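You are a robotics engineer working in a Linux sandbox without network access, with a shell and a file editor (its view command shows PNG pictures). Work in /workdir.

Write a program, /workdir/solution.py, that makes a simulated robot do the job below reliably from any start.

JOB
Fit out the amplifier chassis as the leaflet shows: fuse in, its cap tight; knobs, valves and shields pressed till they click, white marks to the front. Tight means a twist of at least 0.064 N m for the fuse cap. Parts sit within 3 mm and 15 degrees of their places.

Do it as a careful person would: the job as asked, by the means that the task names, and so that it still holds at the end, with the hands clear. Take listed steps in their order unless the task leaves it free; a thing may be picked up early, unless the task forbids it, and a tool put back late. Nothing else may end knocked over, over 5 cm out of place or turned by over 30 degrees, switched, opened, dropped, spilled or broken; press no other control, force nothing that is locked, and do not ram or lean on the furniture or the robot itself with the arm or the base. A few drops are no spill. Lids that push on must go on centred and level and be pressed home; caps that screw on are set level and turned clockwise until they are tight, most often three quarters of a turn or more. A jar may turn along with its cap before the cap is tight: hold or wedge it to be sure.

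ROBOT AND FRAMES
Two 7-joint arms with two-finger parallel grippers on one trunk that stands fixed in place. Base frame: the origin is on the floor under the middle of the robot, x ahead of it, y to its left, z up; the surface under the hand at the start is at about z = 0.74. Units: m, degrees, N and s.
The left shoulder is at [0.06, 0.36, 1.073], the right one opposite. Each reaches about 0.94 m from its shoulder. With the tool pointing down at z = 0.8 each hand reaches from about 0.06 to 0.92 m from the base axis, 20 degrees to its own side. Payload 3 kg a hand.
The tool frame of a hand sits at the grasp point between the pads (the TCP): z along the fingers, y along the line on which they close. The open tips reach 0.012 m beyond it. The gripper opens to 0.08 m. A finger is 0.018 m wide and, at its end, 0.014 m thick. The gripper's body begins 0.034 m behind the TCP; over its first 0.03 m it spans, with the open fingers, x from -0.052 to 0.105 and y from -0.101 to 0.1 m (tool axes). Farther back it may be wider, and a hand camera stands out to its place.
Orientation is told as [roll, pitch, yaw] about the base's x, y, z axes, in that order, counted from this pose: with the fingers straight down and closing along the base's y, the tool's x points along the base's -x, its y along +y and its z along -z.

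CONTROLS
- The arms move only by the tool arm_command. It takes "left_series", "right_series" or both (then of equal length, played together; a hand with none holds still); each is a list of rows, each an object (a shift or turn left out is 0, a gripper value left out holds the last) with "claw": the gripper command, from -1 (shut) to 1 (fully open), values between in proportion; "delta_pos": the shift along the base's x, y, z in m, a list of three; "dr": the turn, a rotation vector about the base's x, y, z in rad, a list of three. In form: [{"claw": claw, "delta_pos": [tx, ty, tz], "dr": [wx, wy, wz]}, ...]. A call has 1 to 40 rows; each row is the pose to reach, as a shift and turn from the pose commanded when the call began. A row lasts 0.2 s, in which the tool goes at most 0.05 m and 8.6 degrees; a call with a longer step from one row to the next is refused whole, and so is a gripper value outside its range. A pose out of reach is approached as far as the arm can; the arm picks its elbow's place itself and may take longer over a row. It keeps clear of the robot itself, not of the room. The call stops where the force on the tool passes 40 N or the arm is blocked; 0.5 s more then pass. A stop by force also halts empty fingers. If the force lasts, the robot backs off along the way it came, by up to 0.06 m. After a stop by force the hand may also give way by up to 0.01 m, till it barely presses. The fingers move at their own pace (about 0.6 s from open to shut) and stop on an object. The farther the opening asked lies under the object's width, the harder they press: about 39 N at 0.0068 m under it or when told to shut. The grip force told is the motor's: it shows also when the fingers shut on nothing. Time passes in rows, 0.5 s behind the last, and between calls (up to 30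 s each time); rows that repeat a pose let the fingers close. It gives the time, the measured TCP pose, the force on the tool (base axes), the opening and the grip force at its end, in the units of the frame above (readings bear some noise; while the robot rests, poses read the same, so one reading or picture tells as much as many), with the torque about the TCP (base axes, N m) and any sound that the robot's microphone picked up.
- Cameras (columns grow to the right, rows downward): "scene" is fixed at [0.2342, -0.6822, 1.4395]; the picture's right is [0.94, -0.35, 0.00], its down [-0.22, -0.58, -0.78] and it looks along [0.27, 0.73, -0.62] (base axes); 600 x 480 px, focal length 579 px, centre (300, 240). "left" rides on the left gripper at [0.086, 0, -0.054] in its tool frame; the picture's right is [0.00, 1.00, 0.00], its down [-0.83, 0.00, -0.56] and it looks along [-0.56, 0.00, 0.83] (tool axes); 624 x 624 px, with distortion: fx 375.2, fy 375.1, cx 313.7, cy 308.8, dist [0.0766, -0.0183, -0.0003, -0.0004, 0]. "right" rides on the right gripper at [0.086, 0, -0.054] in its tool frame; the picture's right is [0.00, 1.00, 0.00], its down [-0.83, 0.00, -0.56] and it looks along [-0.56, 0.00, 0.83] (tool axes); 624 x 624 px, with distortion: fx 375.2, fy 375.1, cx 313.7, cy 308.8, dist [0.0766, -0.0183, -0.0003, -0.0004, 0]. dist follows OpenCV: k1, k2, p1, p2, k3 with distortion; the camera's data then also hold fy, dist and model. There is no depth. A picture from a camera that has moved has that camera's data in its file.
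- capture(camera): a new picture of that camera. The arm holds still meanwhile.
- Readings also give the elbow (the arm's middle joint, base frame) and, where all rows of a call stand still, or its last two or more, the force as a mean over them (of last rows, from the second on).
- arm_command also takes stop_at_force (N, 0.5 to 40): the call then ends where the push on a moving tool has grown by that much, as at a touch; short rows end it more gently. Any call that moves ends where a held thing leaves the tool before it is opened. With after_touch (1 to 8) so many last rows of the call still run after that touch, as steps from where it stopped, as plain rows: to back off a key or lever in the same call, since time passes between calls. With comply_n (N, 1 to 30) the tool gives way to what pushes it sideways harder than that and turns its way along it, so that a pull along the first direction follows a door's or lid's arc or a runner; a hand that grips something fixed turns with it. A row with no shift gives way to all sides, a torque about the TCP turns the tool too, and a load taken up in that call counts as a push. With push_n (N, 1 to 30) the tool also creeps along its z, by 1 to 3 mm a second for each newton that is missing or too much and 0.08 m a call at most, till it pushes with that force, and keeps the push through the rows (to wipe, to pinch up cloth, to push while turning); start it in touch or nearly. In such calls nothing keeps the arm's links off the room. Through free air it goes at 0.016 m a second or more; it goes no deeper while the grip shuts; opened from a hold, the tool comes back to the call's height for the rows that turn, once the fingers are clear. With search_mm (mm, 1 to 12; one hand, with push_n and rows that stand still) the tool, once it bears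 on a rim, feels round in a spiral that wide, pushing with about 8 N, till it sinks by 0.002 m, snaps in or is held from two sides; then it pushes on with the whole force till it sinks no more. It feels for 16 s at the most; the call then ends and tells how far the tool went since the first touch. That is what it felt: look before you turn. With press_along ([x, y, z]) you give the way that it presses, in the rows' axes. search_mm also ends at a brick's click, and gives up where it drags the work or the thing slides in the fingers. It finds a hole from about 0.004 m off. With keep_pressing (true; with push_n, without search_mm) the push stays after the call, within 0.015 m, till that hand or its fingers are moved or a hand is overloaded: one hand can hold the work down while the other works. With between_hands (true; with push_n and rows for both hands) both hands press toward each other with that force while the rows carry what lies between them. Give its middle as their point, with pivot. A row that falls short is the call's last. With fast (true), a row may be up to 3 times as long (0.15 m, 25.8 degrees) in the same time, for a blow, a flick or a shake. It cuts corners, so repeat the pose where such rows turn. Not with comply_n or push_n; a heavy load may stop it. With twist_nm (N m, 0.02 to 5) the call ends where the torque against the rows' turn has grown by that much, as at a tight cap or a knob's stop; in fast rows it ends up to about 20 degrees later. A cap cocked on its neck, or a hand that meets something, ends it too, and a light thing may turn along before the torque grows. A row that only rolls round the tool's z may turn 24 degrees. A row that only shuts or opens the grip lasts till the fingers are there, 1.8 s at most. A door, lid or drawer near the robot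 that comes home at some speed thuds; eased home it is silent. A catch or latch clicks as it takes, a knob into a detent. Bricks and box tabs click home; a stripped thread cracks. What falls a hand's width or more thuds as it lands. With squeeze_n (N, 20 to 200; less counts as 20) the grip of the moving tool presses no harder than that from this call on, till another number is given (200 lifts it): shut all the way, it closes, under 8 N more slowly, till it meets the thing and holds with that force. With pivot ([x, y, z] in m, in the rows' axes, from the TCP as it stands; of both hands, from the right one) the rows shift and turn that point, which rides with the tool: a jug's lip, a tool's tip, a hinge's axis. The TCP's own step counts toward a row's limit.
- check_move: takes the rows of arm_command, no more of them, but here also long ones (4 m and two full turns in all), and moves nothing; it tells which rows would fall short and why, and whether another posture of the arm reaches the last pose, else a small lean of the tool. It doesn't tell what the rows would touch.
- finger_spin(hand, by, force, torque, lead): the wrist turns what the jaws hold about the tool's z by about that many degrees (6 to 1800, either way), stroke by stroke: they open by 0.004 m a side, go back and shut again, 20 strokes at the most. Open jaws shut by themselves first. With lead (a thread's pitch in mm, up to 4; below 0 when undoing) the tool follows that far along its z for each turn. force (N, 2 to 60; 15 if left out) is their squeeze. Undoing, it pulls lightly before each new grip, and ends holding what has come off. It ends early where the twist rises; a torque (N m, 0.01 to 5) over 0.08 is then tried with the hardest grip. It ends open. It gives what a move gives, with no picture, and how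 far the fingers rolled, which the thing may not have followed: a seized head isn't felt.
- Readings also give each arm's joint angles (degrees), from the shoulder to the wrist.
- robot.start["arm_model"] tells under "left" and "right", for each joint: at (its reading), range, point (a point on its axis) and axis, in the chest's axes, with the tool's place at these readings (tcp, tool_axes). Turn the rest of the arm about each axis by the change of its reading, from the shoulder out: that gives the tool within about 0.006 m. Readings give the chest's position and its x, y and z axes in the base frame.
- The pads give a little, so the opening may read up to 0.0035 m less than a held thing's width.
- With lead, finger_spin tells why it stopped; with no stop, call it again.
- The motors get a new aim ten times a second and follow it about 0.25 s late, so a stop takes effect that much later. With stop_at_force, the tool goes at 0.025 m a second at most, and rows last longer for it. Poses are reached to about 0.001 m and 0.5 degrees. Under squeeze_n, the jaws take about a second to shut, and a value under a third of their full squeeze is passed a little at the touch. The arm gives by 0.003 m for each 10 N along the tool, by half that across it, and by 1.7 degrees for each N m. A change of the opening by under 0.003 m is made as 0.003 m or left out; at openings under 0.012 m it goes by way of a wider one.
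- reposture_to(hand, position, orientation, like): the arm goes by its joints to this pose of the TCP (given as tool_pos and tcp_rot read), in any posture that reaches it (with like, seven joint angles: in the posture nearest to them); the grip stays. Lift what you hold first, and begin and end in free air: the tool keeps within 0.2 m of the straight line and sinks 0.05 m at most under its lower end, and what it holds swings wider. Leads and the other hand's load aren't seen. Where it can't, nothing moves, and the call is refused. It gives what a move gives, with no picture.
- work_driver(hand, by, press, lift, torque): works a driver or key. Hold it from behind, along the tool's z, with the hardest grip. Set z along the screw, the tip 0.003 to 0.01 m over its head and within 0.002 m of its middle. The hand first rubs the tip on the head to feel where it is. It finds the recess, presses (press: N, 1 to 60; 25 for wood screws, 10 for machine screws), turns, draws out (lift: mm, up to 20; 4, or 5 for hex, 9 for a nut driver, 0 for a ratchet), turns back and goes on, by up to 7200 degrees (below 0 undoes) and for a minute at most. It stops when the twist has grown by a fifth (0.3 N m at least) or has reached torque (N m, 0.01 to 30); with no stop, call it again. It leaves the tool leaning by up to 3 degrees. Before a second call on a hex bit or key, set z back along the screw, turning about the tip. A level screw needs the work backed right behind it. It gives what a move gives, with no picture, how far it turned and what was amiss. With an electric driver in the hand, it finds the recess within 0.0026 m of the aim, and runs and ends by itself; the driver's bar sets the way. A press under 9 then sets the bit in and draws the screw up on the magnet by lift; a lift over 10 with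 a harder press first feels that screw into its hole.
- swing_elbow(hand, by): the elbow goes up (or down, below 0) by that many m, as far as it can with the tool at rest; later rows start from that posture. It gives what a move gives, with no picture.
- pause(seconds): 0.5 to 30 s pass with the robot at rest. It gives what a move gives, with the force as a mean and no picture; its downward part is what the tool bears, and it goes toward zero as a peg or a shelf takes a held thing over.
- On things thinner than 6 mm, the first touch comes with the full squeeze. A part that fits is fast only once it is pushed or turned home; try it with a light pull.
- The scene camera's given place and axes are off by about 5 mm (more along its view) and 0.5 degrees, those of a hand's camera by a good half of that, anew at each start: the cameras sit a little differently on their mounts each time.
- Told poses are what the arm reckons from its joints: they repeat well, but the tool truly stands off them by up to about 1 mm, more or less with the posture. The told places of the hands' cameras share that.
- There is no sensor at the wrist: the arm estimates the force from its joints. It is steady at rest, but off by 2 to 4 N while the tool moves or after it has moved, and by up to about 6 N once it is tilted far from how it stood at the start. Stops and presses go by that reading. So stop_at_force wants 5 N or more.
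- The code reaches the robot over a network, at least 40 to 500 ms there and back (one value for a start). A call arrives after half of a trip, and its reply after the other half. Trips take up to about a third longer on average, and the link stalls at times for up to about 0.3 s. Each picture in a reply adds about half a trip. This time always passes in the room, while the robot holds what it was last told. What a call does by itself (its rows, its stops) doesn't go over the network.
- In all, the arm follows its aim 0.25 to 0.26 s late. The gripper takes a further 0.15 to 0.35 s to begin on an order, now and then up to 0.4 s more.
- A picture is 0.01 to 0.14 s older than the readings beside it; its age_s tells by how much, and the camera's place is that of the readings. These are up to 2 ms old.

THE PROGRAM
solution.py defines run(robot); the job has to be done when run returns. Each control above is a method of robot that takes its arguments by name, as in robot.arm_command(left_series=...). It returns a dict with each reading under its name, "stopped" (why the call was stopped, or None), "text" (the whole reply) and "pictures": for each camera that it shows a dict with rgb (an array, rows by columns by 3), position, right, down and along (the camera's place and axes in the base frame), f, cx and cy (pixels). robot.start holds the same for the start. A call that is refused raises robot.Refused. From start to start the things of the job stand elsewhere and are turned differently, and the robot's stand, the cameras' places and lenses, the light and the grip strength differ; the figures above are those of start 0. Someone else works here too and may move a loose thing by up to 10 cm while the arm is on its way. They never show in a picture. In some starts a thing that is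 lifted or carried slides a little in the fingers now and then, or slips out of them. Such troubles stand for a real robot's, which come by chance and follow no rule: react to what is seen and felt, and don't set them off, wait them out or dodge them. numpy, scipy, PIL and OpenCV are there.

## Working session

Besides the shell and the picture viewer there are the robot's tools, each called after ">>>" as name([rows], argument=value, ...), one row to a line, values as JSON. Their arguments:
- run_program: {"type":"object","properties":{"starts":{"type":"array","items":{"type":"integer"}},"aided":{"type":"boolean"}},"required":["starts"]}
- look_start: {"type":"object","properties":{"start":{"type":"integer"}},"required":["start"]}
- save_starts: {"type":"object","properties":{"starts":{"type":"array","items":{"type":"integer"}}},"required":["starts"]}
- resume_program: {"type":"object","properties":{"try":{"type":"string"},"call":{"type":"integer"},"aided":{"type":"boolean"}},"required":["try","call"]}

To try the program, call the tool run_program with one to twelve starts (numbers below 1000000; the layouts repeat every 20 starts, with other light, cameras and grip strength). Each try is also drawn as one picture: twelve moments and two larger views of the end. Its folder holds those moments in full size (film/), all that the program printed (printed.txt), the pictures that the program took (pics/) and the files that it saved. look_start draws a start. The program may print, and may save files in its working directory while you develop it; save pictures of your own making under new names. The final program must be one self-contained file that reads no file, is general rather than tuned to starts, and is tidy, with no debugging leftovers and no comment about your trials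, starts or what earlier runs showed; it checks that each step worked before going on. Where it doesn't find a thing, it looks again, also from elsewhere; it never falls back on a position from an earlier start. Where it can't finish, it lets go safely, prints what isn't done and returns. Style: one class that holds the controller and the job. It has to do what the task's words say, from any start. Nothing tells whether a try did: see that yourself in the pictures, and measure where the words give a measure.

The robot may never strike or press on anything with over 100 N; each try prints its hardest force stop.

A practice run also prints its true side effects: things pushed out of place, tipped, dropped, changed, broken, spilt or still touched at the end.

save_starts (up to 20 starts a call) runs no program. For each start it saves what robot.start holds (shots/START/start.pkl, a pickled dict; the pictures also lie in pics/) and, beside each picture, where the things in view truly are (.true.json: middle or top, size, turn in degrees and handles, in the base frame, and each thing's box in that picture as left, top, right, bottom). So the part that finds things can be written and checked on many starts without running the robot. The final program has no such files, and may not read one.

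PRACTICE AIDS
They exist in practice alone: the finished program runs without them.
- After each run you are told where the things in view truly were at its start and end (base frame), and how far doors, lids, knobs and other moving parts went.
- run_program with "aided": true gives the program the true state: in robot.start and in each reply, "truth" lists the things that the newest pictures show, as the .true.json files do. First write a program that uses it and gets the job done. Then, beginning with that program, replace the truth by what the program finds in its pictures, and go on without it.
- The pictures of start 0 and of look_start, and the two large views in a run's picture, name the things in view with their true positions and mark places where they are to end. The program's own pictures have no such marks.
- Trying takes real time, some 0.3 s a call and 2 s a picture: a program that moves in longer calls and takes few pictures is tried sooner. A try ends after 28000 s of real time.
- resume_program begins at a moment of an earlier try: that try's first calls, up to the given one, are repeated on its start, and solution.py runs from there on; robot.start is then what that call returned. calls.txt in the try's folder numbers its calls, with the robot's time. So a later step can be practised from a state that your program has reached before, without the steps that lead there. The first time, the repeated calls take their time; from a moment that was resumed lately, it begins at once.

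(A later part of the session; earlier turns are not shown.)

```bash
cd /workdir; sed -n 1,330p dev/see.py
```

```text
from itertools import combinations
from types import SimpleNamespace as Item

import cv2
import numpy as np
from scipy.optimize import least_squares
from scipy.spatial.transform import Rotation

COARSE, FINE = (3, 3, 2, 2, 1.3, 1.3), (2, 1.3, 1.3, 1.3, 0.8, 0.8, 0.8, 0.8)
SURE, LIKELY = 0.55, 0.2  # qualities of a part's fit to the pictures
UP = np.array([0.0, 0.0, 1.0])
TABLE, BOARD, RACK, PLATE = 0.740, 0.749, 0.763, 0.801
MOUNT = np.array([[0, -0.8258, -0.5640, 0.0863], [1, 0, 0, 0], [0, -0.5640, 0.8258, -0.0545], [0, 0, 0, 1]])
SHAFTS = [(-0.055, y) for y in (0.11, 0.055, 0.0, -0.055)]
SMALL_SOCKETS = [(-0.006, y) for y in (0.0, 0.055, 0.11)]
LARGE_SOCKETS = [(0.048, y) for y in (-0.052, 0.058, 0.003)]
HOLDER = (-0.006, -0.075)
TICKS = np.array([(x - gap, y, 0.8017) for row, gap in ((SHAFTS, 0.0165), (SMALL_SOCKETS, 0.0172), (LARGE_SOCKETS, 0.02305)) for x, y in row])


def upright(place, yaw=0.0):
    pose = np.eye(4)
    pose[:3, :3], pose[:3, 3] = Rotation.from_euler("z", yaw, degrees=True).as_matrix(), place
    return pose


def heading(direction):
    return np.degrees(np.arctan2(direction[..., 1], direction[..., 0]))


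def carry(pose, points):
    return np.asarray(points) @ np.swapaxes(pose[..., :3, :3], -1, -2) + pose[..., None, :3, 3]


def grid(*spans):
    return np.stack(np.meshgrid(*spans, indexing="ij"), -1)


def lathe(outline, count=16):
    return np.array([(r * np.cos(a), r * np.sin(a), h) for r, h in outline for a in np.arange(count) * 2 * np.pi / count])


def block(*spans):
    return grid(*spans).reshape(-1, 3)


def post(place, radius, top):
    return lathe([(radius, PLATE), (radius, top)]) + (*place, 0)


FITTINGS = ([block((0.02, 0.076), (-0.155, -0.085), (PLATE, 0.863)), block((0.026, 0.072), (0.096, 0.153), (PLATE, 0.851)),
             post(HOLDER, 0.008, 0.821), post((-0.034, -0.128), 0.006, 0.811)] + [post(p, 0.004, 0.817) for p in SHAFTS] + [post(p, 0.0075, 0.804) for p in SHAFTS]
            + [post(p, 0.0125, 0.810) for p in SMALL_SOCKETS] + [post(p, 0.018, 0.814) for p in LARGE_SOCKETS])
LABELS = [block((x - 0.003, x + 0.003), span, [PLATE]) for x, span in ((-0.0665, (-0.152, -0.112)), (-0.055, (-0.097, -0.068)), (-0.055, (-0.042, -0.014)),
                                                                   (-0.055, (0.02, 0.04)), (-0.055, (0.075, 0.095)), (-0.008, (-0.123, -0.088)))]
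CASE = block((-0.08, 0.08), (-0.16, 0.16), (BOARD, PLATE))
BENCH = [block((-0.23, 0.5), (-0.8, 0.8), (0.7, TABLE)), block((-0.185, 0.105), (-0.35, 0.35), (TABLE, BOARD)),
         block((-0.15, 0.04), (-0.246, -0.21), (BOARD, 0.762)), block((-0.15, 0.01), (0.212, 0.238), (BOARD, 0.759)),
         block((-0.14, -0.11), (-0.32, -0.29), (BOARD, 0.765))]
WORKPLACE = ((-0.23, 0.125), (-0.48, 0.48))
RACKS = {"rectifier": ((-0.15, 0.04), (-0.238, -0.218)), "power valve": ((-0.15, 0.04), (-0.238, -0.218)),
         "small valve": ((-0.15, 0.01), (0.215, 0.235)), "fuse": ((-0.135, -0.115), (-0.315, -0.295))}


def shape(outline, skins, rims, marks=(), holes=(), discs=()):
    """Probes on a turned part, from its outline (radius, height in mm; from the foot to the top)."""
    nodes = np.array(outline, float) / 1000
    runs = np.diff(nodes, axis=0)
    sizes = np.linalg.norm(runs, axis=1)
    normals = runs[:, ::-1] * (1, -1) / sizes[:, None]
    radius, length = nodes.max(0)
    step = np.sqrt(radius * length) / 8
    sides, rings, paint, faces = [], [], [], []
    for k, (run, size, normal, skin) in enumerate(zip(runs, sizes, normals, skins.split())):
        n = int(size / step + 1)
        if normal[0] > 0.2:
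            sides += [(*(nodes[k] + run * (i + 0.5) / n), *normal, side, size / n) for i in range(n) for side in (-1, 1)]
        if k:
            n = max(int(2 * np.pi * nodes[k, 0] / step), 12)
            rings += [(*nodes[k], *normals[k - 1], *normal, 2 * np.pi * (i + 0.5) / n, 2 * np.pi * nodes[k, 0] / n, k in rims, k in holes) for i in range(n)]
        n = int(size / step / 2 + 1)
        for r, h in nodes[k] + run * (np.arange(n)[:, None] + 0.5) / n:
            m = max(int(np.pi * r / step), 6)
            faces += [(r, h, *normal, a, 2 * np.pi * r / m * size / n, list(SKINS).index(skin))
                      for a in 2 * np.pi * ((np.arange(m) + 0.5) / m - 0.5) if abs(a) < 1.57 or abs(normal[1]) > 0.1]
    for r, h in np.array(discs, float).reshape(-1, 2) / 1000:
        rings += [(r, h, 1, 0, 1, 0, a, r * 0.3, 1, 0) for a in np.arange(-1.35, 1.4, 0.3)]
    for width, line in marks:
        line, half = np.array(line, float) / 1000, width / 2000
        for k, (a, b) in enumerate(zip(line, line[1:])):
            size = np.linalg.norm(b - a)
            n, (dr, dh) = int(size / step * 1.5 + 1), (b - a) / size
            paint += [(r, side * half, h, side * dr, 0, side * dh, dh, 0, -dr, size / n)
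                      for r, h in a + (b - a) * (np.arange(n)[:, None] + 0.5) / n for side in (-1, 1)]
            paint += [(r, 0, h, 0, side, 0, dh, 0, -dr, 2 * half) for (r, h), side, end in ((a, 1, k == 0), (b, -1, k == len(line) - 2)) if end]
    return dict(radius=radius, length=length, step=step, hull=lathe([(radius, h) for h in np.linspace(0, length, 5)]), marked=bool(marks),
                sides=np.array(sides).T, rings=np.array(rings, float).T, faces=np.array(faces).T, paint=np.array(paint).reshape(-1, 10))


# Ranges of warmth and of lightness, both counted from the board's, and how much a match tells.
SKINS = {"black": (-0.7, -0.15, -9, 0.2, 1), "red": (0.42, 9, -9, 9, 1), "white": (-0.7, -0.17, 0, 9, 1), "steel": (-0.7, -0.15, -0.6, 9, 1),
         "chrome": (-0.75, -0.15, -9, 9, 1), "glass": (-0.8, -0.08, -9, 9, 0.7), "hole": (-9, 9, -9, -0.7, 1)}
KNOB = dict(outline=[(0, 0), (3.2, 0), (10.8, 0), (10.8, 13.5), (9.1, 17), (0, 17)], rims=(1, 2, 3, 4), holes=(1,),
            marks=[(2.25, [(9.9, 17.3), (0.15, 17.3)]), (2.35, [(11, 0.35), (11, 14.3)])])
KINDS = {
    "black knob": Item(**shape(skins="hole black black black black", **KNOB)),
    "red knob": Item(**shape(skins="hole red red red red", **KNOB)),
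    "fuse": Item(**shape([(0, 0), (2.8, 0), (2.8, 5.8), (2.8, 26), (2.8, 31.8), (0, 31.8)], "steel steel glass steel steel", (1, 2, 3, 4))),
    "fuse cap": Item(**shape([(0, 0.3), (7, 0.3), (10.5, 0.3), (10.5, 21.5), (9.8, 23.6), (0, 23.6)], "hole white white white white", (1, 2, 3, 4), holes=(1,))),
    "small valve": Item(**shape([(0, 8.5), (10.25, 8.5), (10.25, 41.4), (10.25, 48), (9.1, 51.5), (5.75, 53.5), (0, 53.5)], "glass glass chrome chrome chrome chrome", (1,),
                                [(2.4, [(10.6, 10.25), (10.6, 47.3), (8.8, 52), (2.85, 54.7)])], discs=[(8.75, 15.65), (8.75, 41.4)])),
    "shield": Item(**shape([(0, 0), (12.6, 0), (13.45, 0), (13.45, 58), (12, 61), (5.9, 61), (0, 61)], "hole steel glass steel steel hole", (1, 2, 4, 5), holes=(1, 5))),
    "rectifier": Item(**shape([(0, 10.3), (15.3, 10.3), (15.5, 33), (13.3, 34.5), (13.3, 73.7), (10.95, 80), (5.85, 82.4), (0, 83)], "red red red glass chrome chrome chrome", (1, 2),
                              [(2.4, [(13.4, 36.65), (13.4, 74.7), (11.4, 80.5), (3.9, 83.45)]), (3.4, [(16.1, 11.5), (16.1, 29.2)])], discs=[(11.55, 42.1), (11.55, 69.45)])),
    "power valve": Item(**shape([(0, 10), (15.3, 10), (15.5, 32.75), (14.9, 34.25), (14.9, 89.35), (12.4, 95.35), (7.2, 98.3), (0, 99)], "black black black glass chrome chrome chrome", (1, 2),
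                                [(2.4, [(15.1, 34.85), (15.1, 88.9), (12.7, 95.5), (4.1, 99.3)]), (3.4, [(16.1, 10.65), (16.1, 26.25)])], discs=[(12, 43.2), (12, 81.25)])),
}


# How each part is handled: the grip's height above its foot and the opening read there, the foot's height in a rack,
# on meeting its seat, when it is let go and at home, and its places in the leaflet's order.
for name, grip, width, racked, rim, release, home, places in (
        ("black knob", 0.017, 0.0211, None, 0.815, 0.805, 0.804, SHAFTS[:3]),
        ("red knob", 0.017, 0.0211, None, 0.815, 0.805, 0.804, SHAFTS[3:]),
        ("fuse", 0.031, 0.005, 0.749, 0.821, 0.805, 0.801, [HOLDER]),
        ("fuse cap", 0.021, 0.020, None, 0.821, 0.816, 0.813, [HOLDER]),
        ("small valve", 0.045, 0.0201, 0.752, 0.810, 0.804, 0.803, SMALL_SOCKETS),
        ("shield", 0.054, 0.0286, None, 0.810, 0.802, 0.801, SMALL_SOCKETS),
        ("rectifier", 0.071, 0.0258, 0.7505, 0.814, 0.804, 0.803, LARGE_SOCKETS[:1]),
        ("power valve", 0.087, 0.0289, 0.7505, 0.814, 0.804, 0.803, LARGE_SOCKETS[1:])):
    vars(KINDS[name]).update(grip=grip, width=width, racked=racked, rim=rim, release=release, home=home, places=places)


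def make_view(picture, opening):
    left, _, right = np.linalg.svd(np.array([picture["right"], picture["down"], picture["along"]], float).T)
    told = upright(picture["position"])
    told[:3, :3] = left @ right
    view = Item(rgb=picture["rgb"].astype(np.float32), told=told, pose=told, tool=told @ np.linalg.inv(MOUNT), blurred={},
                focal=np.array([picture["f"], picture.get("fy", picture["f"])]), centre=np.array([picture["cx"], picture["cy"]]),
                dist=np.array(picture.get("dist", np.zeros(5)), float), opening=opening)
    return mounted(view, np.zeros(6))


def mounted(view, lens):
    shift = upright(lens[:3])
    shift[:3, :3] = Rotation.from_rotvec(lens[3:]).as_matrix()
    view.pose = view.told @ shift
    view.eye = view.pose[:3, 3]
    return view


def project(view, points):
    local = (points - view.eye) @ view.pose[:3, :3]
    depth = np.maximum(local[..., 2], 1e-3)
    x, y = local[..., 0] / depth, local[..., 1] / depth
    r2 = np.minimum(x * x + y * y, 2.0)
    k1, k2, p1, p2, k3 = view.dist
    gain = 1 + r2 * (k1 + r2 * (k2 + r2 * k3)) + 2 * (p1 * y + p2 * x)
    return np.stack([x * gain + p2 * r2, y * gain + p1 * r2], -1) * view.focal + view.centre


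def sample(image, pixels):
    count = pixels.size // 2
    rows = np.zeros((count // 256 + 1, 256, 2), np.float32)
    rows.reshape(-1, 2)[:count] = pixels.reshape(-1, 2)
    return cv2.remap(image, rows, None, cv2.INTER_LINEAR).reshape(-1, *image.shape[2:])[:count].reshape(pixels.shape[:-1] + image.shape[2:])


def uncovered(view, solids, margin=7):
    mask = np.ones(view.rgb.shape[:2], np.float32)
    for solid in solids:
        if ((solid - view.eye) @ view.pose[:3, 2]).min() > 0.01:
            cv2.fillConvexPoly(mask, cv2.convexHull(project(view, solid).round().astype(np.int32)), 0)
    return cv2.GaussianBlur(cv2.erode(mask, np.ones((margin, margin)), borderValue=0), (0, 0), 1)


def mask_fingers(view):
    pad = block((-0.009, 0.009), (0, 0.0145), (-0.005, 0.012))
    link = np.array([(x, y, z) for x in (-0.0105, 0.0105) for y, z in ((0.007, 0), (0.0145, 0), (0.016, -0.022), (0.027, -0.018), (0.016, -0.045), (0.027, -0.045))])
    view.free = uncovered(view, [carry(view.tool, (piece + (0, view.opening / 2, 0)) * (1, side, 1)) for side in (-1, 1) for piece in (pad, link)], 7 if view.opening > 0.01 else 1)
    view.free[-30:] = 0


def classify(view, frame):
    """Tells for each pixel how well it fits each skin; the board and the chassis give the white balance."""
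    red, green, blue = cv2.split(np.log(cv2.GaussianBlur(view.rgb, (0, 0), 1.2) + 8))
    red = np.where(red > np.log(252), np.maximum(red, 1.6 * green - 0.6 * blue), red)
    tint = cv2.merge([1.5 * red - green - 0.5 * blue, 0.53 * red - green + 0.47 * blue, green])
    spots = block(np.arange(-0.18, 0.1, 0.005), np.arange(-0.345, 0.345, 0.005), [BOARD])
    plate = (np.abs(spots[:, :2]) < (0.08, 0.16)).all(1)
    spots[plate, 2] = PLATE
    pixels = project(view, carry(frame, spots))
    found = sample(tint, pixels) - np.outer(plate, (-0.97, -0.19, 0.09))
    usable = (sample(view.free, pixels) > 0.9) & (np.abs(found[:, 0] - 0.54) < 0.2)
    warmth, purple, light = cv2.split(tint - np.float32(np.median(found[usable], 0) if usable.sum() > 30 else (0.54, 0, 4.5)))
    view.skins = [weight * np.clip(np.min([(warmth - a) / 0.06, (b - warmth) / 0.06, (light - c) / 0.25, (d - light) / 0.25, (purple + 0.06) / 0.03], 0), -1, 1)
                  for a, b, c, d, weight in SKINS.values()]


def facing(poses, eye):
    local = np.einsum("ki,kij->kj", eye - poses[:, :3, 3], poses[:, :3, :3])
    return local, np.hypot(local[:, :1], local[:, 1:2]) + 1e-9, np.arctan2(local[:, 1:2], local[:, :1])


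def visible(view, points, pixels):
    """How far each point is in view: not masked, not inside the ground and not behind the chassis."""
    sight = view.eye - points
    brink = points + sight * np.clip((PLATE - points[..., 2:]) / np.maximum(sight[..., 2:], 0.001), 0, 1)
    return sample(view.free, pixels) * (points[..., 2] > np.maximum(level(view.ground, points), level(view.ground, brink)) - 0.005)


def face_evidence(view, kind, poses):
    """How well the part's faces fit the picture's colours at each pose: marks from -1 to 1 and their weights."""
    local, away, bearing = facing(poses, view.eye)
    r, h, nr, nh, angle, area, skin = kind.faces
    seen = np.maximum(nr * (away * np.cos(angle) - r) + nh * (local[:, 2:] - h), 0) / np.hypot(away, local[:, 2:] - h)
    c, s = np.cos(bearing + angle), np.sin(bearing + angle)
    points = carry(poses, np.stack([r * c, r * s, h + 0 * c], -1))
    pixels = project(view, points)
    skyward = np.maximum(nr * (c * poses[:, 2, :1] + s * poses[:, 2, 1:2]) + nh * poses[:, 2, 2:3], 0)
    marks = np.zeros_like(seen)
    for k in np.unique(skin):
        marks[:, skin == k] = sample(view.skins[int(k)], pixels[:, skin == k])
    return marks, area * seen * (0.3 + 0.7 * skyward) / 0.002 * visible(view, points, pixels)


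def edge_probes(kind, poses, eye, paint):
    """Points, tangents, lengths and expected contrast of the part's outline, rims and white mark, as seen from the eye."""
    local, away, bearing = facing(poses, eye)
    r, h, nr, nh, side, size = kind.sides
    cosine = (r * nr + (h - local[:, 2:]) * nh) / (away * nr)
    angle = bearing + side * np.arccos(np.clip(cosine, -1, 1))
    c, s = np.cos(angle), np.sin(angle)
    groups = [(np.stack([r * c, r * s, h + 0 * c], -1), np.stack([-nh * c, -nh * s, nr + 0 * c], -1), size * (np.abs(cosine) < 1), 0 * c)]
    r, h, nr, nh, mr, mh, angle, size, rim, hole = kind.rings
    below, above = [n * (away * np.cos(angle) - r) + m * (local[:, 2:] - h) > 0 for n, m in ((nr, nh), (mr, mh))]
    c, s = np.cos(bearing + angle), np.sin(bearing + angle)
    groups.append((np.stack([r * c, r * s, h + 0 * c], -1), np.stack([-s, c, 0 * c], -1), size * np.where(rim > 0, below | above, below != above), 0 * c - hole * np.sign(nh)))
    if paint and kind.marked:
        sight = local[:, None] - kind.paint[:, :3]
        seen = np.clip(2.5 * (sight * kind.paint[:, 6:9]).sum(-1) / np.linalg.norm(sight, axis=-1) - 0.3, 0, 1)
        groups.append((kind.paint[:, :3] + 0 * sight, kind.paint[:, 3:6] + 0 * sight, 2 * kind.paint[:, 9] * seen, 1 + 0 * seen))
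    points, tangents, lengths, signs = (np.concatenate(group, 1) for group in zip(*groups))
    return carry(poses, points), tangents @ poses[:, :3, :3].transpose(0, 2, 1), lengths, signs


def edge_evidence(view, kind, poses, blur, paint=True):
    """How much contrast the picture has across the part's edges at each pose: marks from -0.9 to 2 and their weights."""
    points, tangents, lengths, signs = edge_probes(kind, poses, view.eye, paint)
    pixels = project(view, points)
    run = project(view, points + tangents * 0.001) - pixels
    scale = np.linalg.norm(run, axis=-1) + 1e-9
    across = run[..., ::-1] * (1, -1) * (1.2 * blur / scale[..., None])
    if blur not in view.blurred:
        view.blurred[blur] = cv2.GaussianBlur(view.rgb, (0, 0), blur)
    step = sample(view.blurred[blur], pixels + across) - sample(view.blurred[blur], pixels - across)
    contrast = np.where(signs != 0, np.maximum(signs * step[..., 1:].mean(-1), 0), np.sqrt((step * step).mean(-1)))
    shortening = scale * ((points - view.eye) @ view.pose[:3, 2]) / view.focal[0] / 0.001
    return np.log1p(np.minimum(contrast, 60) / 3) - 0.9, lengths * np.clip(shortening, 0, 1) * visible(view, points, pixels)


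def agreement(views, kind, poses, blur, paint=True, faces=True):
    """The evidence for each pose in mm of edge, and how much of the part was there to be seen."""
    total, seen = np.zeros(len(poses)), np.zeros(len(poses))
    for view in views:
        shown = (np.abs(project(view, middle(kind, poses)) - view.centre) < 380).all(1)
        if shown.any():
            for marks, weights in [edge_evidence(view, kind, poses[shown], blur, paint)] + [face_evidence(view, kind, poses[shown]) for _ in range(faces)]:
                total[shown] += 1000 * (marks * weights).sum(1)
                seen[shown] += 1000 * weights.sum(1)
    return total, seen


def quality(views, kind, poses, blur=1.3, hidden=0.0, **terms):
    """The mean evidence for each pose; it tends to the value given as hidden where little is to be seen."""
    total, seen = agreement(views, kind, poses, blur, **terms)
    return (total + 10 * hidden) / (seen + 10)


def climb(score, spread, blurs, count=60):
    """Maximises score(offsets, blur) by resampling round the best trials, on ever sharper pictures."""
    random = np.random.default_rng(0)
    best, root = np.zeros(len(spread)), np.diag(spread)
    for blur in blurs:
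        noise = random.standard_normal((count // 2, len(best))) @ root
        trials = best + np.vstack([noise, -noise])
        steps = trials[np.argsort(-score(trials, blur))[:count // 6]] - best
        root = np.linalg.cholesky(0.7 * steps.T @ steps / len(steps) + 0.3 * root.T @ root).T
        best = best + steps.mean(0)
    return best


def nudged(pose, offsets, pivot, axes=np.eye(3)):
    """The pose shifted along (mm) and leaned about (degrees) the given axes, then spun about its own; pivot is a height on the part."""
    offsets = np.atleast_2d(offsets)
    poses = np.tile(pose, (len(offsets), 1, 1))
    lean, spin = Rotation.from_rotvec(offsets[:, 3:6] @ axes.T, degrees=True), Rotation.from_rotvec(offsets[:, 6:] * UP, degrees=True)
    poses[:, :3, :3] = lean.as_matrix() @ pose[:3, :3] @ spin.as_matrix()
    poses[:, :3, 3] += offsets[:, :3] @ axes.T / 1000 + pivot * (pose[:3, 2] - poses[:, :3, 2])
    return poses


def refine(views, kind, pose, spread, blurs, pivot=None, axes=np.eye(3), stiffness=1.0, **terms):
    pivot = kind.length / 2 if pivot is None else pivot
    spread = np.array(spread, float) + 1e-3

    def score(offsets, blur):
        return agreement(views, kind, nudged(pose, offsets, pivot, axes), blur, **terms)[0] - stiffness * ((offsets / spread) ** 2).sum(1)

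    return nudged(pose, climb(score, spread, blurs), pivot, axes)[0]


def find_mark(views, kind, pose, stiffness=0.0):
    spins = np.arange(-180, 180, 3)
    poses = nudged(pose, np.outer(spins, np.eye(7)[6]), 0)
    return poses[(agreement(views, kind, poses, 1.3, faces=False)[0] - stiffness * np.abs(spins)).argmax()]


def wrap(angle):
    return (angle + 180) % 360 - 180


def relief(solids, margin=0.0):
    """A map of the solids' tops, one cell a millimetre, with the solids grown by the margin."""
    tops = np.zeros((1300, 1800), np.float32)
    for solid in sorted(solids, key=lambda solid: solid[:, 2].max()):
        corners = cv2.convexHull(((solid[:, 1::-1] + (0.9, 0)) * 1000).round().astype(np.int32))
        top = float(solid[:, 2].max() + (margin if np.ptp(solid[:, 0]) < 0.12 else min(margin, 0.002)))
        cv2.fillConvexPoly(tops, corners, top)
        cv2.polylines(tops, [corners], True, top, max(int(2000 * margin), 1))
```

```bash
cd /workdir; sed -n 330,530p dev/see.py
```

```text
        cv2.polylines(tops, [corners], True, top, max(int(2000 * margin), 1))
    return tops


def level(tops, points):
    cells = np.clip(((points[..., :2] + (0, 0.9)) * 1000).round().astype(int), 0, np.array(tops.shape) - 1)
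    return tops[cells[..., 0], cells[..., 1]]


def attitude(pose):
    return "standing" if pose[2, 2] > 0.7 else "inverted" if pose[2, 2] < -0.7 else "lying"


def lying(kind, place, yaw):
    """The pose of a part that lies level, with its middle at this place."""
    return upright(place, yaw)[:, [2, 1, 0, 3]] * (-1, 1, 1, 1) @ upright(-kind.length / 2 * UP)


def spine(kind, pose):
    return carry(pose, np.linspace(0.1, 0.9, 7)[:, None] * kind.length * UP)


def guesses(views, kind, ground, spots, attitudes):
    """For each attitude, the poses in which the part could rest at these spots and which the pictures' colours support."""
    likeness = [np.max([view.skins[int(k)] for k in np.unique(kind.faces[6])], 0) * view.free for view in views]

    def votes(points):
        return sum(sample(image, project(view, points)) for view, image in zip(views, likeness))

    spots = np.c_[spots, level(ground, spots)]
    spots = spots[(spots[:, 2] > 0) & (spots[:, 2] < PLATE + 0.025)]
    for way in attitudes:
        if way == "lying":
            middles = spots[np.maximum(votes(spots + kind.radius * UP), votes(spots + (kind.radius + 0.01) * UP)) > 0.2]
            poses = np.array([lying(kind, np.zeros(3), yaw) for yaw in range(0, 360, 15)])[None].repeat(len(middles), 0)
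            poses[..., :3, 3] += middles[:, None]
            poses = poses.reshape(-1, 4, 4)
            poses[:, 2, 3] = np.quantile(level(ground, spine(kind, poses)), 0.8, axis=1) + kind.radius
            poses = poses[poses[:, 2, 3] < PLATE + 0.04]
            yield poses[np.argsort(-votes(spine(kind, poses)).sum(1))[:1200]]
        else:
            feet = spots.copy()
            if kind.racked and way == "standing":
                feet[np.abs(spots[:, 2] - RACK) < 0.006, 2] = kind.racked
            feet = feet[votes(feet + 0.95 * kind.length * UP) > 0.5]
            poses = np.tile(np.diag([1.0, 1, 1, 1] if way == "standing" else [1.0, -1, -1, 1]), (len(feet), 1, 1))
            poses[:, :3, 3] = feet + (way == "inverted") * kind.length * UP
            yield poses


def middle(kind, pose):
    return pose[..., :3, 3] + pose[..., :3, 2] * kind.length / 2


def proposals(views, name, ground, frame, anywhere, count):
    """The best fitting poses of this kind of part: where and how such parts are laid out, or anywhere on the bench and any way up."""
    kind = KINDS[name]
    spans = WORKPLACE if anywhere else RACKS.get(name, WORKPLACE)
    spots = carry(frame, block(*[np.arange(a, b, max(0.3 * kind.radius, 0.0015)) for a, b in spans], [0]))[:, :2]
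    spots = spots if anywhere else spots[level(ground, spots) < PLATE - 0.01]
    attitudes = ("standing", "lying", "inverted")[:(2 if name == "fuse" else 3) if anywhere else 1 if kind.marked or kind.racked else 2]
    for poses in filter(len, guesses(views, kind, ground, spots, attitudes)):
        scores = np.concatenate([agreement(views, kind, poses[k:k + 200], 2, paint=False)[0] for k in range(0, len(poses), 200)])
        for _ in range(count):
            best = poses[scores.argmax()]
            if scores.max() <= 0:
                break
            scores[np.linalg.norm(middle(kind, poses) - middle(kind, best), axis=1) < max(2 * kind.radius, 0.01)] = 0
            spread = (2, 2, 2, 6, 6, 6, 0) if attitude(best) == "lying" else (1.5, 1.5, 0, 0, 0, 0, 0)
            yield Item(name=name, kind=kind, pose=refine(views, kind, best, spread, (2, 2, 2, 1.3, 1.3, 1.3), paint=False, stiffness=3))


def masked(views, solids):
    return [Item(**{**vars(view), "free": view.free * uncovered(view, solids)}) for view in views]


def solid(part):
    return carry(part.pose, part.kind.hull)


def detect(views, names, ground, frame, anywhere):
    """Picks parts of these names one by one, each time the one that best explains what is left in the pictures."""
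    names, found = list(names), []
    pool = [part for name in dict.fromkeys(names) for part in proposals(views, name, ground, frame, anywhere, names.count(name) + 2)]
    while True:
        for part in pool:
            part.score, part.seen = np.ravel(agreement(views, part.kind, part.pose[None], 1.3, paint=False))
        pool = [part for part in pool if part.name in names and part.score > 0.3 * part.seen + 30]
        if not pool:
            return found + (detect(views, names, ground, frame, anywhere) if found and names else [])
        pool.sort(key=lambda part: part.score ** 2 / part.seen)
        found.append(pool.pop())
        names.remove(found[-1].name)
        views = masked(views, [solid(found[-1])])


def hole_evidence(view, kind, poses):
    marks, weights = edge_evidence(view, kind, poses, 1.3, False)
    return 1000 * (marks * weights * (edge_probes(kind, poses, view.eye, False)[3] != 0)).sum(1)


def observe(views, part, spread):
    """Fits a resting part to the pictures, which end is which and white mark included, and tells how well it fits."""
    kind, way = part.kind, attitude(part.pose)
    freedom = np.array((1, 1, 0.3, 2, 2, 2, 0) if way == "lying" else (1, 1, 0, 0, 0, 0, 0))
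    under = level(views[0].ground, spine(kind, part.pose))
    if way == "lying" and np.ptp(under) < 0.001:
        part.pose = lying(kind, np.r_[middle(kind, part.pose)[:2], under[0] + kind.radius], heading(part.pose[:3, 2]))
        freedom[3:5] = 0.4
    turns = (0, -40, 40, 90) if way == "lying" and kind.length < 3 * kind.radius else (0,)
    poses = nudged(part.pose, np.outer(turns, np.eye(7)[5]), kind.length / 2)
    poses = np.array([refine(views, kind, pose, spread * freedom, COARSE, paint=False) for pose in poses])
    pose = poses[(quality(views, kind, poses, paint=False) - 0.05 * (np.array(turns) != 0)).argmax()]
    ends = [pose]
    if part.name != "fuse" and not (kind.racked and way == "standing"):
        ends.append(refine(views, kind, pose @ upright(kind.length * UP) * (1, -1, -1, 1), spread * freedom, COARSE, paint=False))
    ends = np.array([find_mark(views, kind, end) if kind.marked else end for end in ends])
    pose = ends[(quality(views, kind, ends) + 0.01 * sum(hole_evidence(view, kind, ends) for view in views) - 0.05 * np.arange(len(ends))).argmax()]
    if way == "lying":
        pose[2, 3] += max(level(views[0].ground, middle(kind, pose)) + kind.radius - middle(kind, pose)[2], 0)
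    part.pose = refine(views, kind, pose, 0.8 * freedom + 3 * np.eye(7)[6], FINE, faces=False)
    return quality(views, kind, part.pose[None], hidden=SURE)[0]


def jaw_axes(view):
    across = view.tool[:3, 1]
    return np.c_[np.cross(across, UP), across, UP]


def track_held(view, kind, pose):
    """Where the part sits in the fingers now: it may have slid down, spun and tipped between the pads."""
    axes, pivot = jaw_axes(view), (view.tool[:3, 3] - pose[:3, 3]) @ pose[:3, 2]
    pose = refine([view], kind, pose, (0.2, 0.2, 0, 0, 0, 0, 0), FINE[3:], pivot, axes, paint=False, faces=False)
    drops, spin = np.arange(3, min(1000 * (pivot - kind.length) - 10, -5), -0.75), 0
    for leans, paint in (([0], False), (np.arange(-21, 22, 1.5), True)):
        slips = np.zeros((len(drops) * len(leans), 7))
        slips[:, [2, 4, 6]] = block(drops, leans, [spin])
        doubt = (slips != 0) @ (0, 0, 0.05, 0, 0.1, 0, 0) + np.abs(slips) @ (0, 0, 0.002, 0, 0.004, 0, 0)
        slip = slips[(quality([view], kind, nudged(pose, slips, pivot, axes), 1, paint=paint, faces=False) - doubt).argmax()]
        if kind.marked:
            slips = slip * (1, 1, 1, 1, 1, 1, 0) + np.outer(np.arange(-90, 91, 3), np.eye(7)[6])
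            slip = slips[(agreement([view], kind, nudged(pose, slips, pivot, axes), 1.3, faces=False)[0] - 0.7 * np.abs(slips[:, 6])).argmax()]
            spin = slip[6]
    spread = (0.2, 0.2, 0, 0, 0, 0, 1) + (slip != 0) * (0, 0, 0.4, 0, 0.7, 0, 1)
    return refine([view], kind, nudged(pose, slip, pivot, axes)[0], spread, FINE[3:], pivot, axes, faces=False)


def find_chassis(views):
    """The chassis' frame to about a centimetre, from the pattern of its teal top, and the score of that match."""
    xs, ys = np.arange(0.15, 1.05, 0.002), np.arange(-0.6, 0.6, 0.002)
    teal, count = 0, 0
    for view in views:
        red, green, blue = cv2.split(np.log(cv2.GaussianBlur(view.rgb, (0, 0), 1) + 10))
        pixels = project(view, grid(xs, ys, [PLATE])[:, :, 0])
        teal = teal + sample(np.clip(4 * (green + blue) - 8 * red - 0.8, -1, 1), pixels)
        count = count + sample(np.ones_like(red), pixels)
    matches = []
    for turn in range(-30, 31, 3):
        spots = grid(*[np.arange(-100, 101) * 0.002] * 2) @ upright(UP, turn)[:2, :2]
        holes = level(FITTING_TOPS, spots + (0.5, 0)) > 0
        top = (np.abs(spots) < (0.078, 0.155)).all(-1) & ~holes
        match = cv2.filter2D(teal / np.maximum(count, 1), -1, np.float32(top / top.sum() - holes / holes.sum()), borderType=cv2.BORDER_CONSTANT)
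        i, j = np.unravel_index(match.argmax(), match.shape)
        matches.append((match[i, j], xs[i], ys[j], turn))
    score, x, y, turn = max(matches)
    return upright((x, y, 0), turn), score


def find_ticks(view, frame, reach):
    """The white ticks in front of the shafts and sockets: rows of place on the chassis and pixel."""
    step, found = 0.00025, []
    template = cv2.GaussianBlur(np.pad(np.ones((25, 11), np.float32), ((6, 6), (9, 9))), (0, 0), 1.6)
    n = int(reach / step)
    for tick in TICKS:
        pixels = project(view, carry(frame, tick + step * grid(np.arange(-18 - n, 19 + n), np.arange(-14 - n, 15 + n), [0])[:, :, 0]))
        match = cv2.matchTemplate(sample(view.rgb, pixels)[..., 0].copy(), template, cv2.TM_CCOEFF_NORMED)
        i, j = np.unravel_index(match.argmax(), match.shape)
        if match[i, j] > 0.85 and 0 < i < 2 * n and 0 < j < 2 * n and sample(view.free, pixels[i + 18, j + 14]) > 0.9:
            peak = [k - n + (a - c) / (a + c - 2 * b) / 2 for k, (a, b, c) in ((i, match[i - 1:i + 2, j]), (j, match[i, j - 1:j + 2]))]
            found.append((*tick, *project(view, carry(frame, [tick + step * np.r_[peak, 0]]))[0]))
    return np.array(found).reshape(-1, 5)


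def calibrate(views, frame, lens, trust, reach):
    """Fits the chassis' frame, and the camera's seat on its mount as far as it isn't trusted yet, to the ticks; tells how many agree."""
    def unpack(x):
        return frame @ upright((*x[:2] / 1000, 0), x[2]), lens + (1 - trust) * x[3:] / 1000

    def errors(x):
        moved, seat = unpack(x)
        misfits = [project(mounted(view, seat), carry(moved, ticks[:, :3])) - ticks[:, 3:] for view, ticks in zip(views, seen)]
        return np.r_[2 * np.concatenate(misfits).ravel(), x / (10, 10, 0.5 if trust else 10, 4, 4, 4, 8, 8, 8)]

    x = np.zeros(9)
    for span in (reach, 0.002):
        seen = [find_ticks(mounted(view, unpack(x)[1]), unpack(x)[0], span) for view in views]
        x = least_squares(errors, x, loss="soft_l1").x
    return *unpack(x), int((np.abs(errors(x)[:-9]).reshape(-1, 2).max(1) < 4).sum())


FITTING_TOPS = relief([fitting + (0.5, 0, 0) for fitting in FITTINGS + [post(SHAFTS[3], 0.013, PLATE)]])
```

```bash
cd /workdir; sed -n 1,360p dev/act.py
```

```text
STEPS = [(name, place) for name, kind in KINDS.items() for place in kind.places]
SHOULDERS = {"left": np.array([0.06, 0.36, 1.073]), "right": np.array([0.06, -0.36, 1.073])}
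PARKED = {"left": np.array([0.40, 0.50, 1.10, 0, 0, 0]), "right": np.array([0.40, -0.50, 1.10, 0, 0, 0])}
LEAFLET = [block((0.15 + 0.025 * k, 0.45), (-0.45, 0.45), (TABLE, 0.80 + 0.055 * k)) for k in range(5)]
RISE = np.array([0, 0, 1.0, 0, 0, 0])
YAWS = np.arange(-260, 261, 10.0)
POSTURE = [0, 0, 0, 120, 0, 60, 0]
TIP_GAP = 0.0008  # on top of the finest map's margin
LEAD = 0.0015  # of the fuse cap's thread
TIGHT = 0.1  # N m; above the twist asked for, as its reading is rough


def shell(*spans, step=0.007):
    points = block(*[np.linspace(a, b, int((b - a) / step) + 2) for a, b in spans])
    return points[((points == points.min(0)) | (points == points.max(0))).any(1) & (points[:, 2] > points[:, 2].min())]


BODY = np.vstack([shell((-0.02, 0.02), (-0.102, 0.102), (-0.075, -0.034)), shell((-0.052, -0.02), (-0.03, 0.03), (-0.082, -0.045)),
                  shell((0.078, 0.111), (-0.016, 0.016), (-0.083, -0.049)), shell((0.02, 0.08), (-0.008, 0.008), (-0.1, -0.07)),
                  lathe([(0.046, z) for z in (-0.107, -0.15, -0.2, -0.25)], 24)])
FINGER = shell((-0.01, 0.01), (0, 0.014), (-0.034, 0.012), step=0.005)
FINGER[:, 1] *= np.interp(FINGER[:, 2], (-0.022, 0.012), (1.86, 1))


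def fingers(opening):
    finger = FINGER + (0, opening / 2, 0)
    return np.vstack([finger, finger * (1, -1, 1)])


def matrix(poses):
    """The tool's frames at poses given as position, roll, pitch and yaw."""
    poses = np.asarray(poses, float)
    frames = np.tile(np.eye(4), (*poses.shape[:-1], 1, 1))
    frames[..., :3, :3] = Rotation.from_euler("xyz", poses[..., 3:], degrees=True).as_matrix() * (-1, 1, -1)
    frames[..., :3, 3] = poses[..., :3]
    return frames


def strain(hand, poses):
    """How awkward each pose is for the arm; infinite beyond its reach."""
    along = matrix(poses)[..., :3, 2]
    arm = poses[..., :3] - 0.207 * along - SHOULDERS[hand]
    span = np.hypot((arm * along).sum(-1), np.linalg.norm(np.cross(arm, along), axis=-1) - 0.088)
    twist = np.abs((heading(arm) - poses[..., 5]) * (1 if hand == "right" else -1) + 45)
    cost = 20 * np.maximum(span - 0.62, 0) + np.maximum(twist - 130, 0) / 30 + np.abs(poses[..., 5]) / 180
    return np.where((span < 0.712) & (twist < 160), cost, np.inf)


def clearance(poses, points, tops):
    """How far the lowest of these points of the hand stays above the map at each pose."""
    points = carry(matrix(poses), points)
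    return (points[..., 2] - level(tops, points)).min(-1)


def hardship(hand, poses, opening, maps):
    """The strain and pitch of each pose, plus a cost for coming near the obstacles in the maps (of growing margin)."""
    cost = strain(hand, poses) + np.abs(poses[:, 4]) / 25 + (poses[:, 4] / 30) ** 2
    possible = np.isfinite(cost)
    if possible.any():
        points = carry(matrix(poses[possible]), np.vstack([BODY, fingers(opening)]))
        for tops, penalty in zip(maps, (np.inf, 1.5, 1)):
            cost[possible] += np.where((points[..., 2] < level(tops, points)).any(1), penalty, 0)
    return cost


def gripped(tool, pose):
    """The part's pose in the tool's frame, centred between the pads as they force it to be."""
    grip = np.linalg.inv(tool) @ pose
    along = grip[:3, 2] * (1, 0, 1) / np.linalg.norm(grip[[0, 2], 2])
    across = np.cross(along, grip[:3, 0])
    across /= np.linalg.norm(across)
    grip[:3] = np.c_[np.cross(across, along), across, along, grip[:3, 3] * (1, 0, 1)]
    return grip


def lean(grip):
    """The tool's pitch at which the part stands upright."""
    return np.degrees(np.arctan2(grip[0, 2], -grip[2, 2]))


def placing(grip, foot, pitch, yaws):
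    """The tool's poses that put the held part's foot there."""
    poses = np.array([(0, 0, 0, 0, pitch, yaw) for yaw in yaws], float)
    poses[:, :3] = foot - (matrix(poses) @ grip)[:, :3, 3]
    return poses


def resting(kind, grip, spot, pitch, yaws, tops):
    """The tool's poses that set the held part down on this spot, raised as far as the fingertips need; only those that leave it room."""
    prone = abs(pitch - lean(grip)) > 45
    poses = placing(grip @ upright(prone * kind.length / 2 * UP), spot, pitch, yaws)
    poses = poses[clearance(poses, carry(grip, kind.hull), tops) > -0.005]
    poses[:, 2] += np.clip(TIP_GAP - clearance(poses, fingers(kind.width), tops), 0, 0.008)
    return poses


def grasp_choices(part, pitches):
    """Rows of the tool's pitch, its yaw, and its shift from the usual grip: along a lying part, or to the side of a standing one."""
    if attitude(part.pose) == "lying":
        choices = block(pitches, heading(part.pose[:3, 2]) + np.arange(-360, 361, 180), -part.kind.length * np.arange(4) / 4)
    else:
        choices = block(pitches, YAWS, (0, -0.005, 0.005))
    return choices[(choices[:, 2] == 0) | (np.abs(choices[:, 0]) <= 10)]


def grasps(part, choices, tops):
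    """The tool's poses that straddle the part, raised as far as the hand needs, and the risks of their shallow or shifted grips."""
    kind, way, (pitch, yaw, shift) = part.kind, attitude(part.pose), choices.T
    point = carry(part.pose, [(kind.length - kind.grip if way == "inverted" else kind.grip) * UP])
    along = part.pose[:3, 2] if way == "lying" else np.c_[np.cos(np.radians(yaw)), np.sin(np.radians(yaw)), 0 * yaw]
    poses = np.c_[point + shift[:, None] * along, 0 * pitch, pitch, yaw]
    lift = np.maximum(TIP_GAP - clearance(poses, np.vstack([BODY, fingers(kind.width), fingers(kind.width + 0.014)]), tops), 0)
    poses[:, 2] += lift
    if way != "lying":
        return poses, np.where(lift < 0.005, 200 * lift + 300 * np.abs(shift), np.inf)
    depth = 0.012 * np.cos(np.radians(pitch)) + 0.01 * np.abs(np.sin(np.radians(pitch))) - lift
    least = np.where(np.abs(pitch) > 5, min(kind.radius - 0.0045, 0.005), -0.0025)
    return poses, np.where(depth > least, 300 * np.maximum(0.005 - depth, 0) + np.abs(shift / kind.length + 0.25) * (np.abs(pitch) <= 10), np.inf)


def gap(part, other):
    """The room between two parts, seen from above."""
    return np.linalg.norm((solid(part)[:, None] - solid(other))[..., :2], axis=-1).min()


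def mark_yaw(grip, front):
    """The tool's yaw at which the upright part's white mark points along front."""
    return wrap(heading(front) - heading((matrix((0, 0, 0, 0, lean(grip), 0)) @ grip)[:3, 0]))


class Fitter:
    """Fits out the amplifier chassis with two arms, guided by the hands' cameras."""

    def __init__(self, robot):
        self.robot, self.state = robot, robot.start
        self.aim = {hand: np.r_[self.state[hand + "_tool_pos"], self.state[hand + "_tcp_rot"]] for hand in SHOULDERS}
        self.opening = dict.fromkeys(SHOULDERS, 0.08)
        self.lens = {hand: np.zeros(6) for hand in SHOULDERS}
        self.grips_seen = dict.fromkeys(SHOULDERS, 0)
        self.offset = np.zeros(6)  # from the tool's reading to its place as the last picture has it
        self.bench = self.chassis = None
        self.loose, self.fitted, self.mirages, self.barred = [], [], [], []
        self.held = self.grip = None
        self.clicked = False

    # What stands where

    def fixed(self):
        return [carry(self.bench, piece) for piece in BENCH] + [carry(self.chassis, piece) for piece in [CASE] + FITTINGS]

    def others(self, *parts):
        return [other for other in self.loose + self.fitted if all(other is not part for part in (self.held, *parts))]

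    def obstacles(self, *absent):
        return self.fixed() + [carry(self.bench, piece) for piece in LEAFLET] + [solid(other) for other in self.others(*absent)]

    def maps(self, *absent):
        return [relief(self.obstacles(*absent), margin) for margin in (0.002, 0.005, 0.009)]

    def missing(self):
        return [name for name, kind in KINDS.items() for _ in kind.places[sum(part.name == name for part in self.loose + self.fitted):]]

    def forget(self, part):
        self.loose = [other for other in self.loose if other is not part]

    def miss(self, part):
        """Notes that the part wasn't to be had where it seemed to be, so that it is looked for anew."""
        self.forget(part)
        self.mirages.append(part)

    def seat(self, place, height):
        return carry(self.chassis, [(*place, height)])[0]

    def front(self):
        return -self.chassis[:3, 0]

    # Moving

    def measured(self, hand):
        pose = np.r_[self.state[hand + "_tool_pos"], self.state[hand + "_tcp_rot"]]
        pose[5] = self.aim[hand][5] + wrap(pose[5] - self.aim[hand][5])
        return pose

    def width(self, hand):
        return self.state[hand + "_gripper_width"]

    def holding(self, hand):
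        return self.width(hand) > self.held.kind.width / 2

    def path(self, start, goals, step, turn=8.0):
        poses = []
        for goal in goals:
            count = int(max(np.linalg.norm(goal[:3] - start[:3]) / step, np.linalg.norm(goal[3:] - start[3:]) / turn)) + 1
            poses += list(np.linspace(start, goal, count + 1)[1:])
            start = goal
        return poses

    def rows(self, hand, poses):
        turns = Rotation.from_matrix(matrix(poses)[:, :3, :3] @ matrix(self.aim[hand])[:3, :3].T).as_rotvec()
        return [{"delta_pos": (pose[:3] - self.aim[hand][:3]).tolist(), "dr": turn.tolist()} for pose, turn in zip(poses, turns)]

    def send(self, hand, poses, opening=None, **options):
        """Plays the poses as one call, and tells whether the hand got to the last."""
        rows = self.rows(hand, poses)
        if opening is not None:
            self.opening[hand] = min(opening, 0.08)
            rows = [dict(row, claw=self.opening[hand] / 0.04 - 1) for row in rows]
        self.state = self.robot.arm_command(**{hand + "_series": rows}, **options)
        self.clicked |= "snap" in self.state["text"]
        self.aim[hand] = poses[-1].copy()
        error = self.measured(hand) - poses[-1]
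        arrived = not self.state["stopped"] and np.linalg.norm(error[:3]) < 0.003 and np.abs(error[3:]).max() < 2
        if not arrived or "push_n" in options:
            self.aim[hand] += error
        return arrived

    def move(self, hand, *goals, step=0.045, **options):
        poses = self.path(self.aim[hand], goals, step)
        return all(self.send(hand, poses[k:k + 40], **options) for k in range(0, len(poses), 40))

    def hold(self, hand, rows=1, **options):
        return self.send(hand, [self.aim[hand]] * rows, **options)

    def rise(self, hand, by=0.04):
        goal = self.measured(hand) + by * RISE
        return any(self.move(hand, goal, step=0.02) for _ in range(2))

    def route(self, hand, start, goal):
        """Up, across above everything in the way, and down."""
        points = np.vstack([BODY, fingers(self.opening[hand]), fingers(0.08)] + ([carry(self.grip, self.held.kind.hull)] if self.held else []))
        flat = np.array([start] + self.path(start, [goal], 0.012, 4)) * (1 - RISE)
        height = 0.003 - clearance(flat, points, np.maximum(relief(self.obstacles(), 0.012), PLATE + 0.024)).min()
        return [flat[0] + max(height, start[2]) * RISE, flat[-1] + max(height, goal[2]) * RISE, goal]

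    def park(self, hand):
        if np.linalg.norm((self.aim[hand] - PARKED[hand])[:3]) > 0.03:
            self.move(hand, *self.route(hand, self.aim[hand], PARKED[hand]))

    def make_room(self, hand):
        self.park("left" if hand == "right" else "right")

    def unwind(self, hand):
        """Brings an arm whose shoulder has wound up back to its plain posture, and tells whether it did."""
        if np.abs(self.state[hand + "_joint angles"])[[0, 2]].max() < 100:
            return False
        self.park(hand)
        try:
            self.state = self.robot.reposture_to(hand=hand, position=PARKED[hand][:3].tolist(), orientation=[0, 0, 0], like=POSTURE)
        except self.robot.Refused:
            return False
        self.aim[hand] = PARKED[hand].copy()
        return True

    def travel(self, hand, goal, opening=None):
        self.make_room(hand)
        for _ in range(2):
            up, across, down = self.route(hand, self.aim[hand], goal)
            if opening is None:
                arrived = self.move(hand, up, across, down)
            else:
                arrived = (up[2] - self.aim[hand][2] < 0.002 or self.move(hand, up)) and self.move(hand, across, down, opening=opening)
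            if arrived or "out of reach" not in self.state["text"] or not self.unwind(hand):
                break
        return arrived

    def reachable(self, hand, goals):
        self.make_room(hand)
        poses = self.path(self.aim[hand], goals, 0.3, 60)
        return "every row is in reach" in self.robot.check_move(**{hand + "_series": self.rows(hand, poses)})["text"]

    # Looking

    def picture(self, hand, subject=None):
        """A new picture, with the fingers blanked out, and also the parts in front of the subject under the hand."""
        view = make_view(self.robot.capture(camera=hand)["pictures"][hand], self.width(hand))
        mask_fingers(mounted(view, self.lens[hand]))
        self.offset = np.r_[view.tool[:3, 3] - self.measured(hand)[:3], 0, 0, 0]
        view.ground = relief(self.fixed())
        classify(view, self.chassis)
        if subject:
            near = np.linalg.norm((view.tool[:3, 3] - view.eye)[:2]) - 0.015
            view.free *= uncovered(view, [solid(part) for part in self.others(subject) if np.linalg.norm((part.pose[:3, 3] - view.eye)[:2]) < near], 3)
        return view

    def look(self, hand, eye, pitch, yaw=0, subject=None):
        """A picture from this place, or from as near it as the arm gets."""
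        pose = np.array([0, 0, 0, 0, pitch, yaw], float)
        pose[:3] = eye - (matrix(pose) @ MOUNT)[:3, 3]
        for _ in range(40):
            if np.isinf(strain(hand, pose)):
                inward = (SHOULDERS[hand] - pose[:3])[:2]
                pose[:2] += 0.005 * inward / np.linalg.norm(inward)
        self.travel(hand, pose, opening=None if self.held else 0.08)
        return self.picture(hand, subject)

    def survey(self, hand, x=-0.16, ys=(0.33, 0.18, 0.03), pitch=15):
        side = 1 if hand == "left" else -1
        return [self.look(hand, carry(self.bench, [(x, side * y, 1.05)])[0], pitch, heading(self.bench[:3, 0])) for y in ys]

    def locate(self, hand, view, frame=None, reach=0.005):
        """Brings the chassis' frame in line with the ticks in this picture, and tells whether it shows any."""
        frame, _, ticks = calibrate([view], self.chassis if frame is None else frame, self.lens[hand], 1, reach)
        if ticks >= 2:
            for part in self.fitted:
                part.pose = frame @ np.linalg.inv(self.chassis) @ part.pose
            self.chassis = frame
        return ticks >= 2

    def relocate(self, hand):
        """Finds the chassis anew from above."""
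        view = self.look(hand, self.seat((-0.16, 0), 1.08), 5)
        return self.locate(hand, view, find_chassis([view])[0], 0.012)

    def get_bearings(self):
        """Finds the chassis, calibrates both hands' cameras on it and lists the parts."""
        views = [make_view(self.state["pictures"][hand], 0.08) for hand in SHOULDERS]
        self.chassis, score = find_chassis(views)
        for hand, shoulder in SHOULDERS.items():
            self.bench = self.chassis
            if score < 0.6:
                views.append(self.look(hand, (0.38, shoulder[1] / 2, 1.22), 5))
                self.chassis, score = find_chassis(views)
        views = []
        for hand in SHOULDERS:
            mine = self.calibrate_camera(hand)
            if not mine:
                return False
            views += mine
        for view in views:
            view.ground = relief(self.fixed())
            classify(view, self.chassis)
        self.take_stock(views)
        return True

    def calibrate_camera(self, hand):
        """Fits the camera's seat on its mount to pictures of the chassis from several sides, and returns these."""
        side = 1 if hand == "left" else -1
        for attempt in range(3):
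            self.bench = self.chassis
            views = self.survey(hand, x=-0.16 - 0.04 * attempt)
            frame, score = find_chassis(views)
            if score > 0.6:
                self.chassis = self.bench = frame
            for yaw in (-80 * side, 30 * side):
                views.append(self.look(hand, self.seat((-0.03, 0.02 + 0.02 * side), 0.98) - 0.1 * upright(UP, yaw)[:3, 0], -5, yaw))
            frame, lens, ticks = calibrate(views, self.chassis, self.lens[hand], 0, 0.012)
            if ticks >= 15:
                self.chassis, self.bench, self.lens[hand] = frame, frame, lens
                return [mounted(view, lens) for view in views]
        return []

    def take_stock(self, views):
        """Checks the loose parts against the pictures, and looks in them for those that are missing."""
        self.loose = [part for part in self.loose if observe(views, part, 2) > LIKELY]
        mirages = [a for a in self.mirages if sum(np.linalg.norm(middle(a.kind, a.pose) - middle(b.kind, b.pose)) < 0.015 for b in self.mirages) > 2]
        for anywhere in (False, True):
            covered = [carry(self.chassis, piece) for piece in FITTINGS + LABELS] + [solid(part) for part in self.loose + self.fitted + mirages]
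            found = detect(masked(views, covered), self.missing(), views[0].ground, self.bench, anywhere)
```

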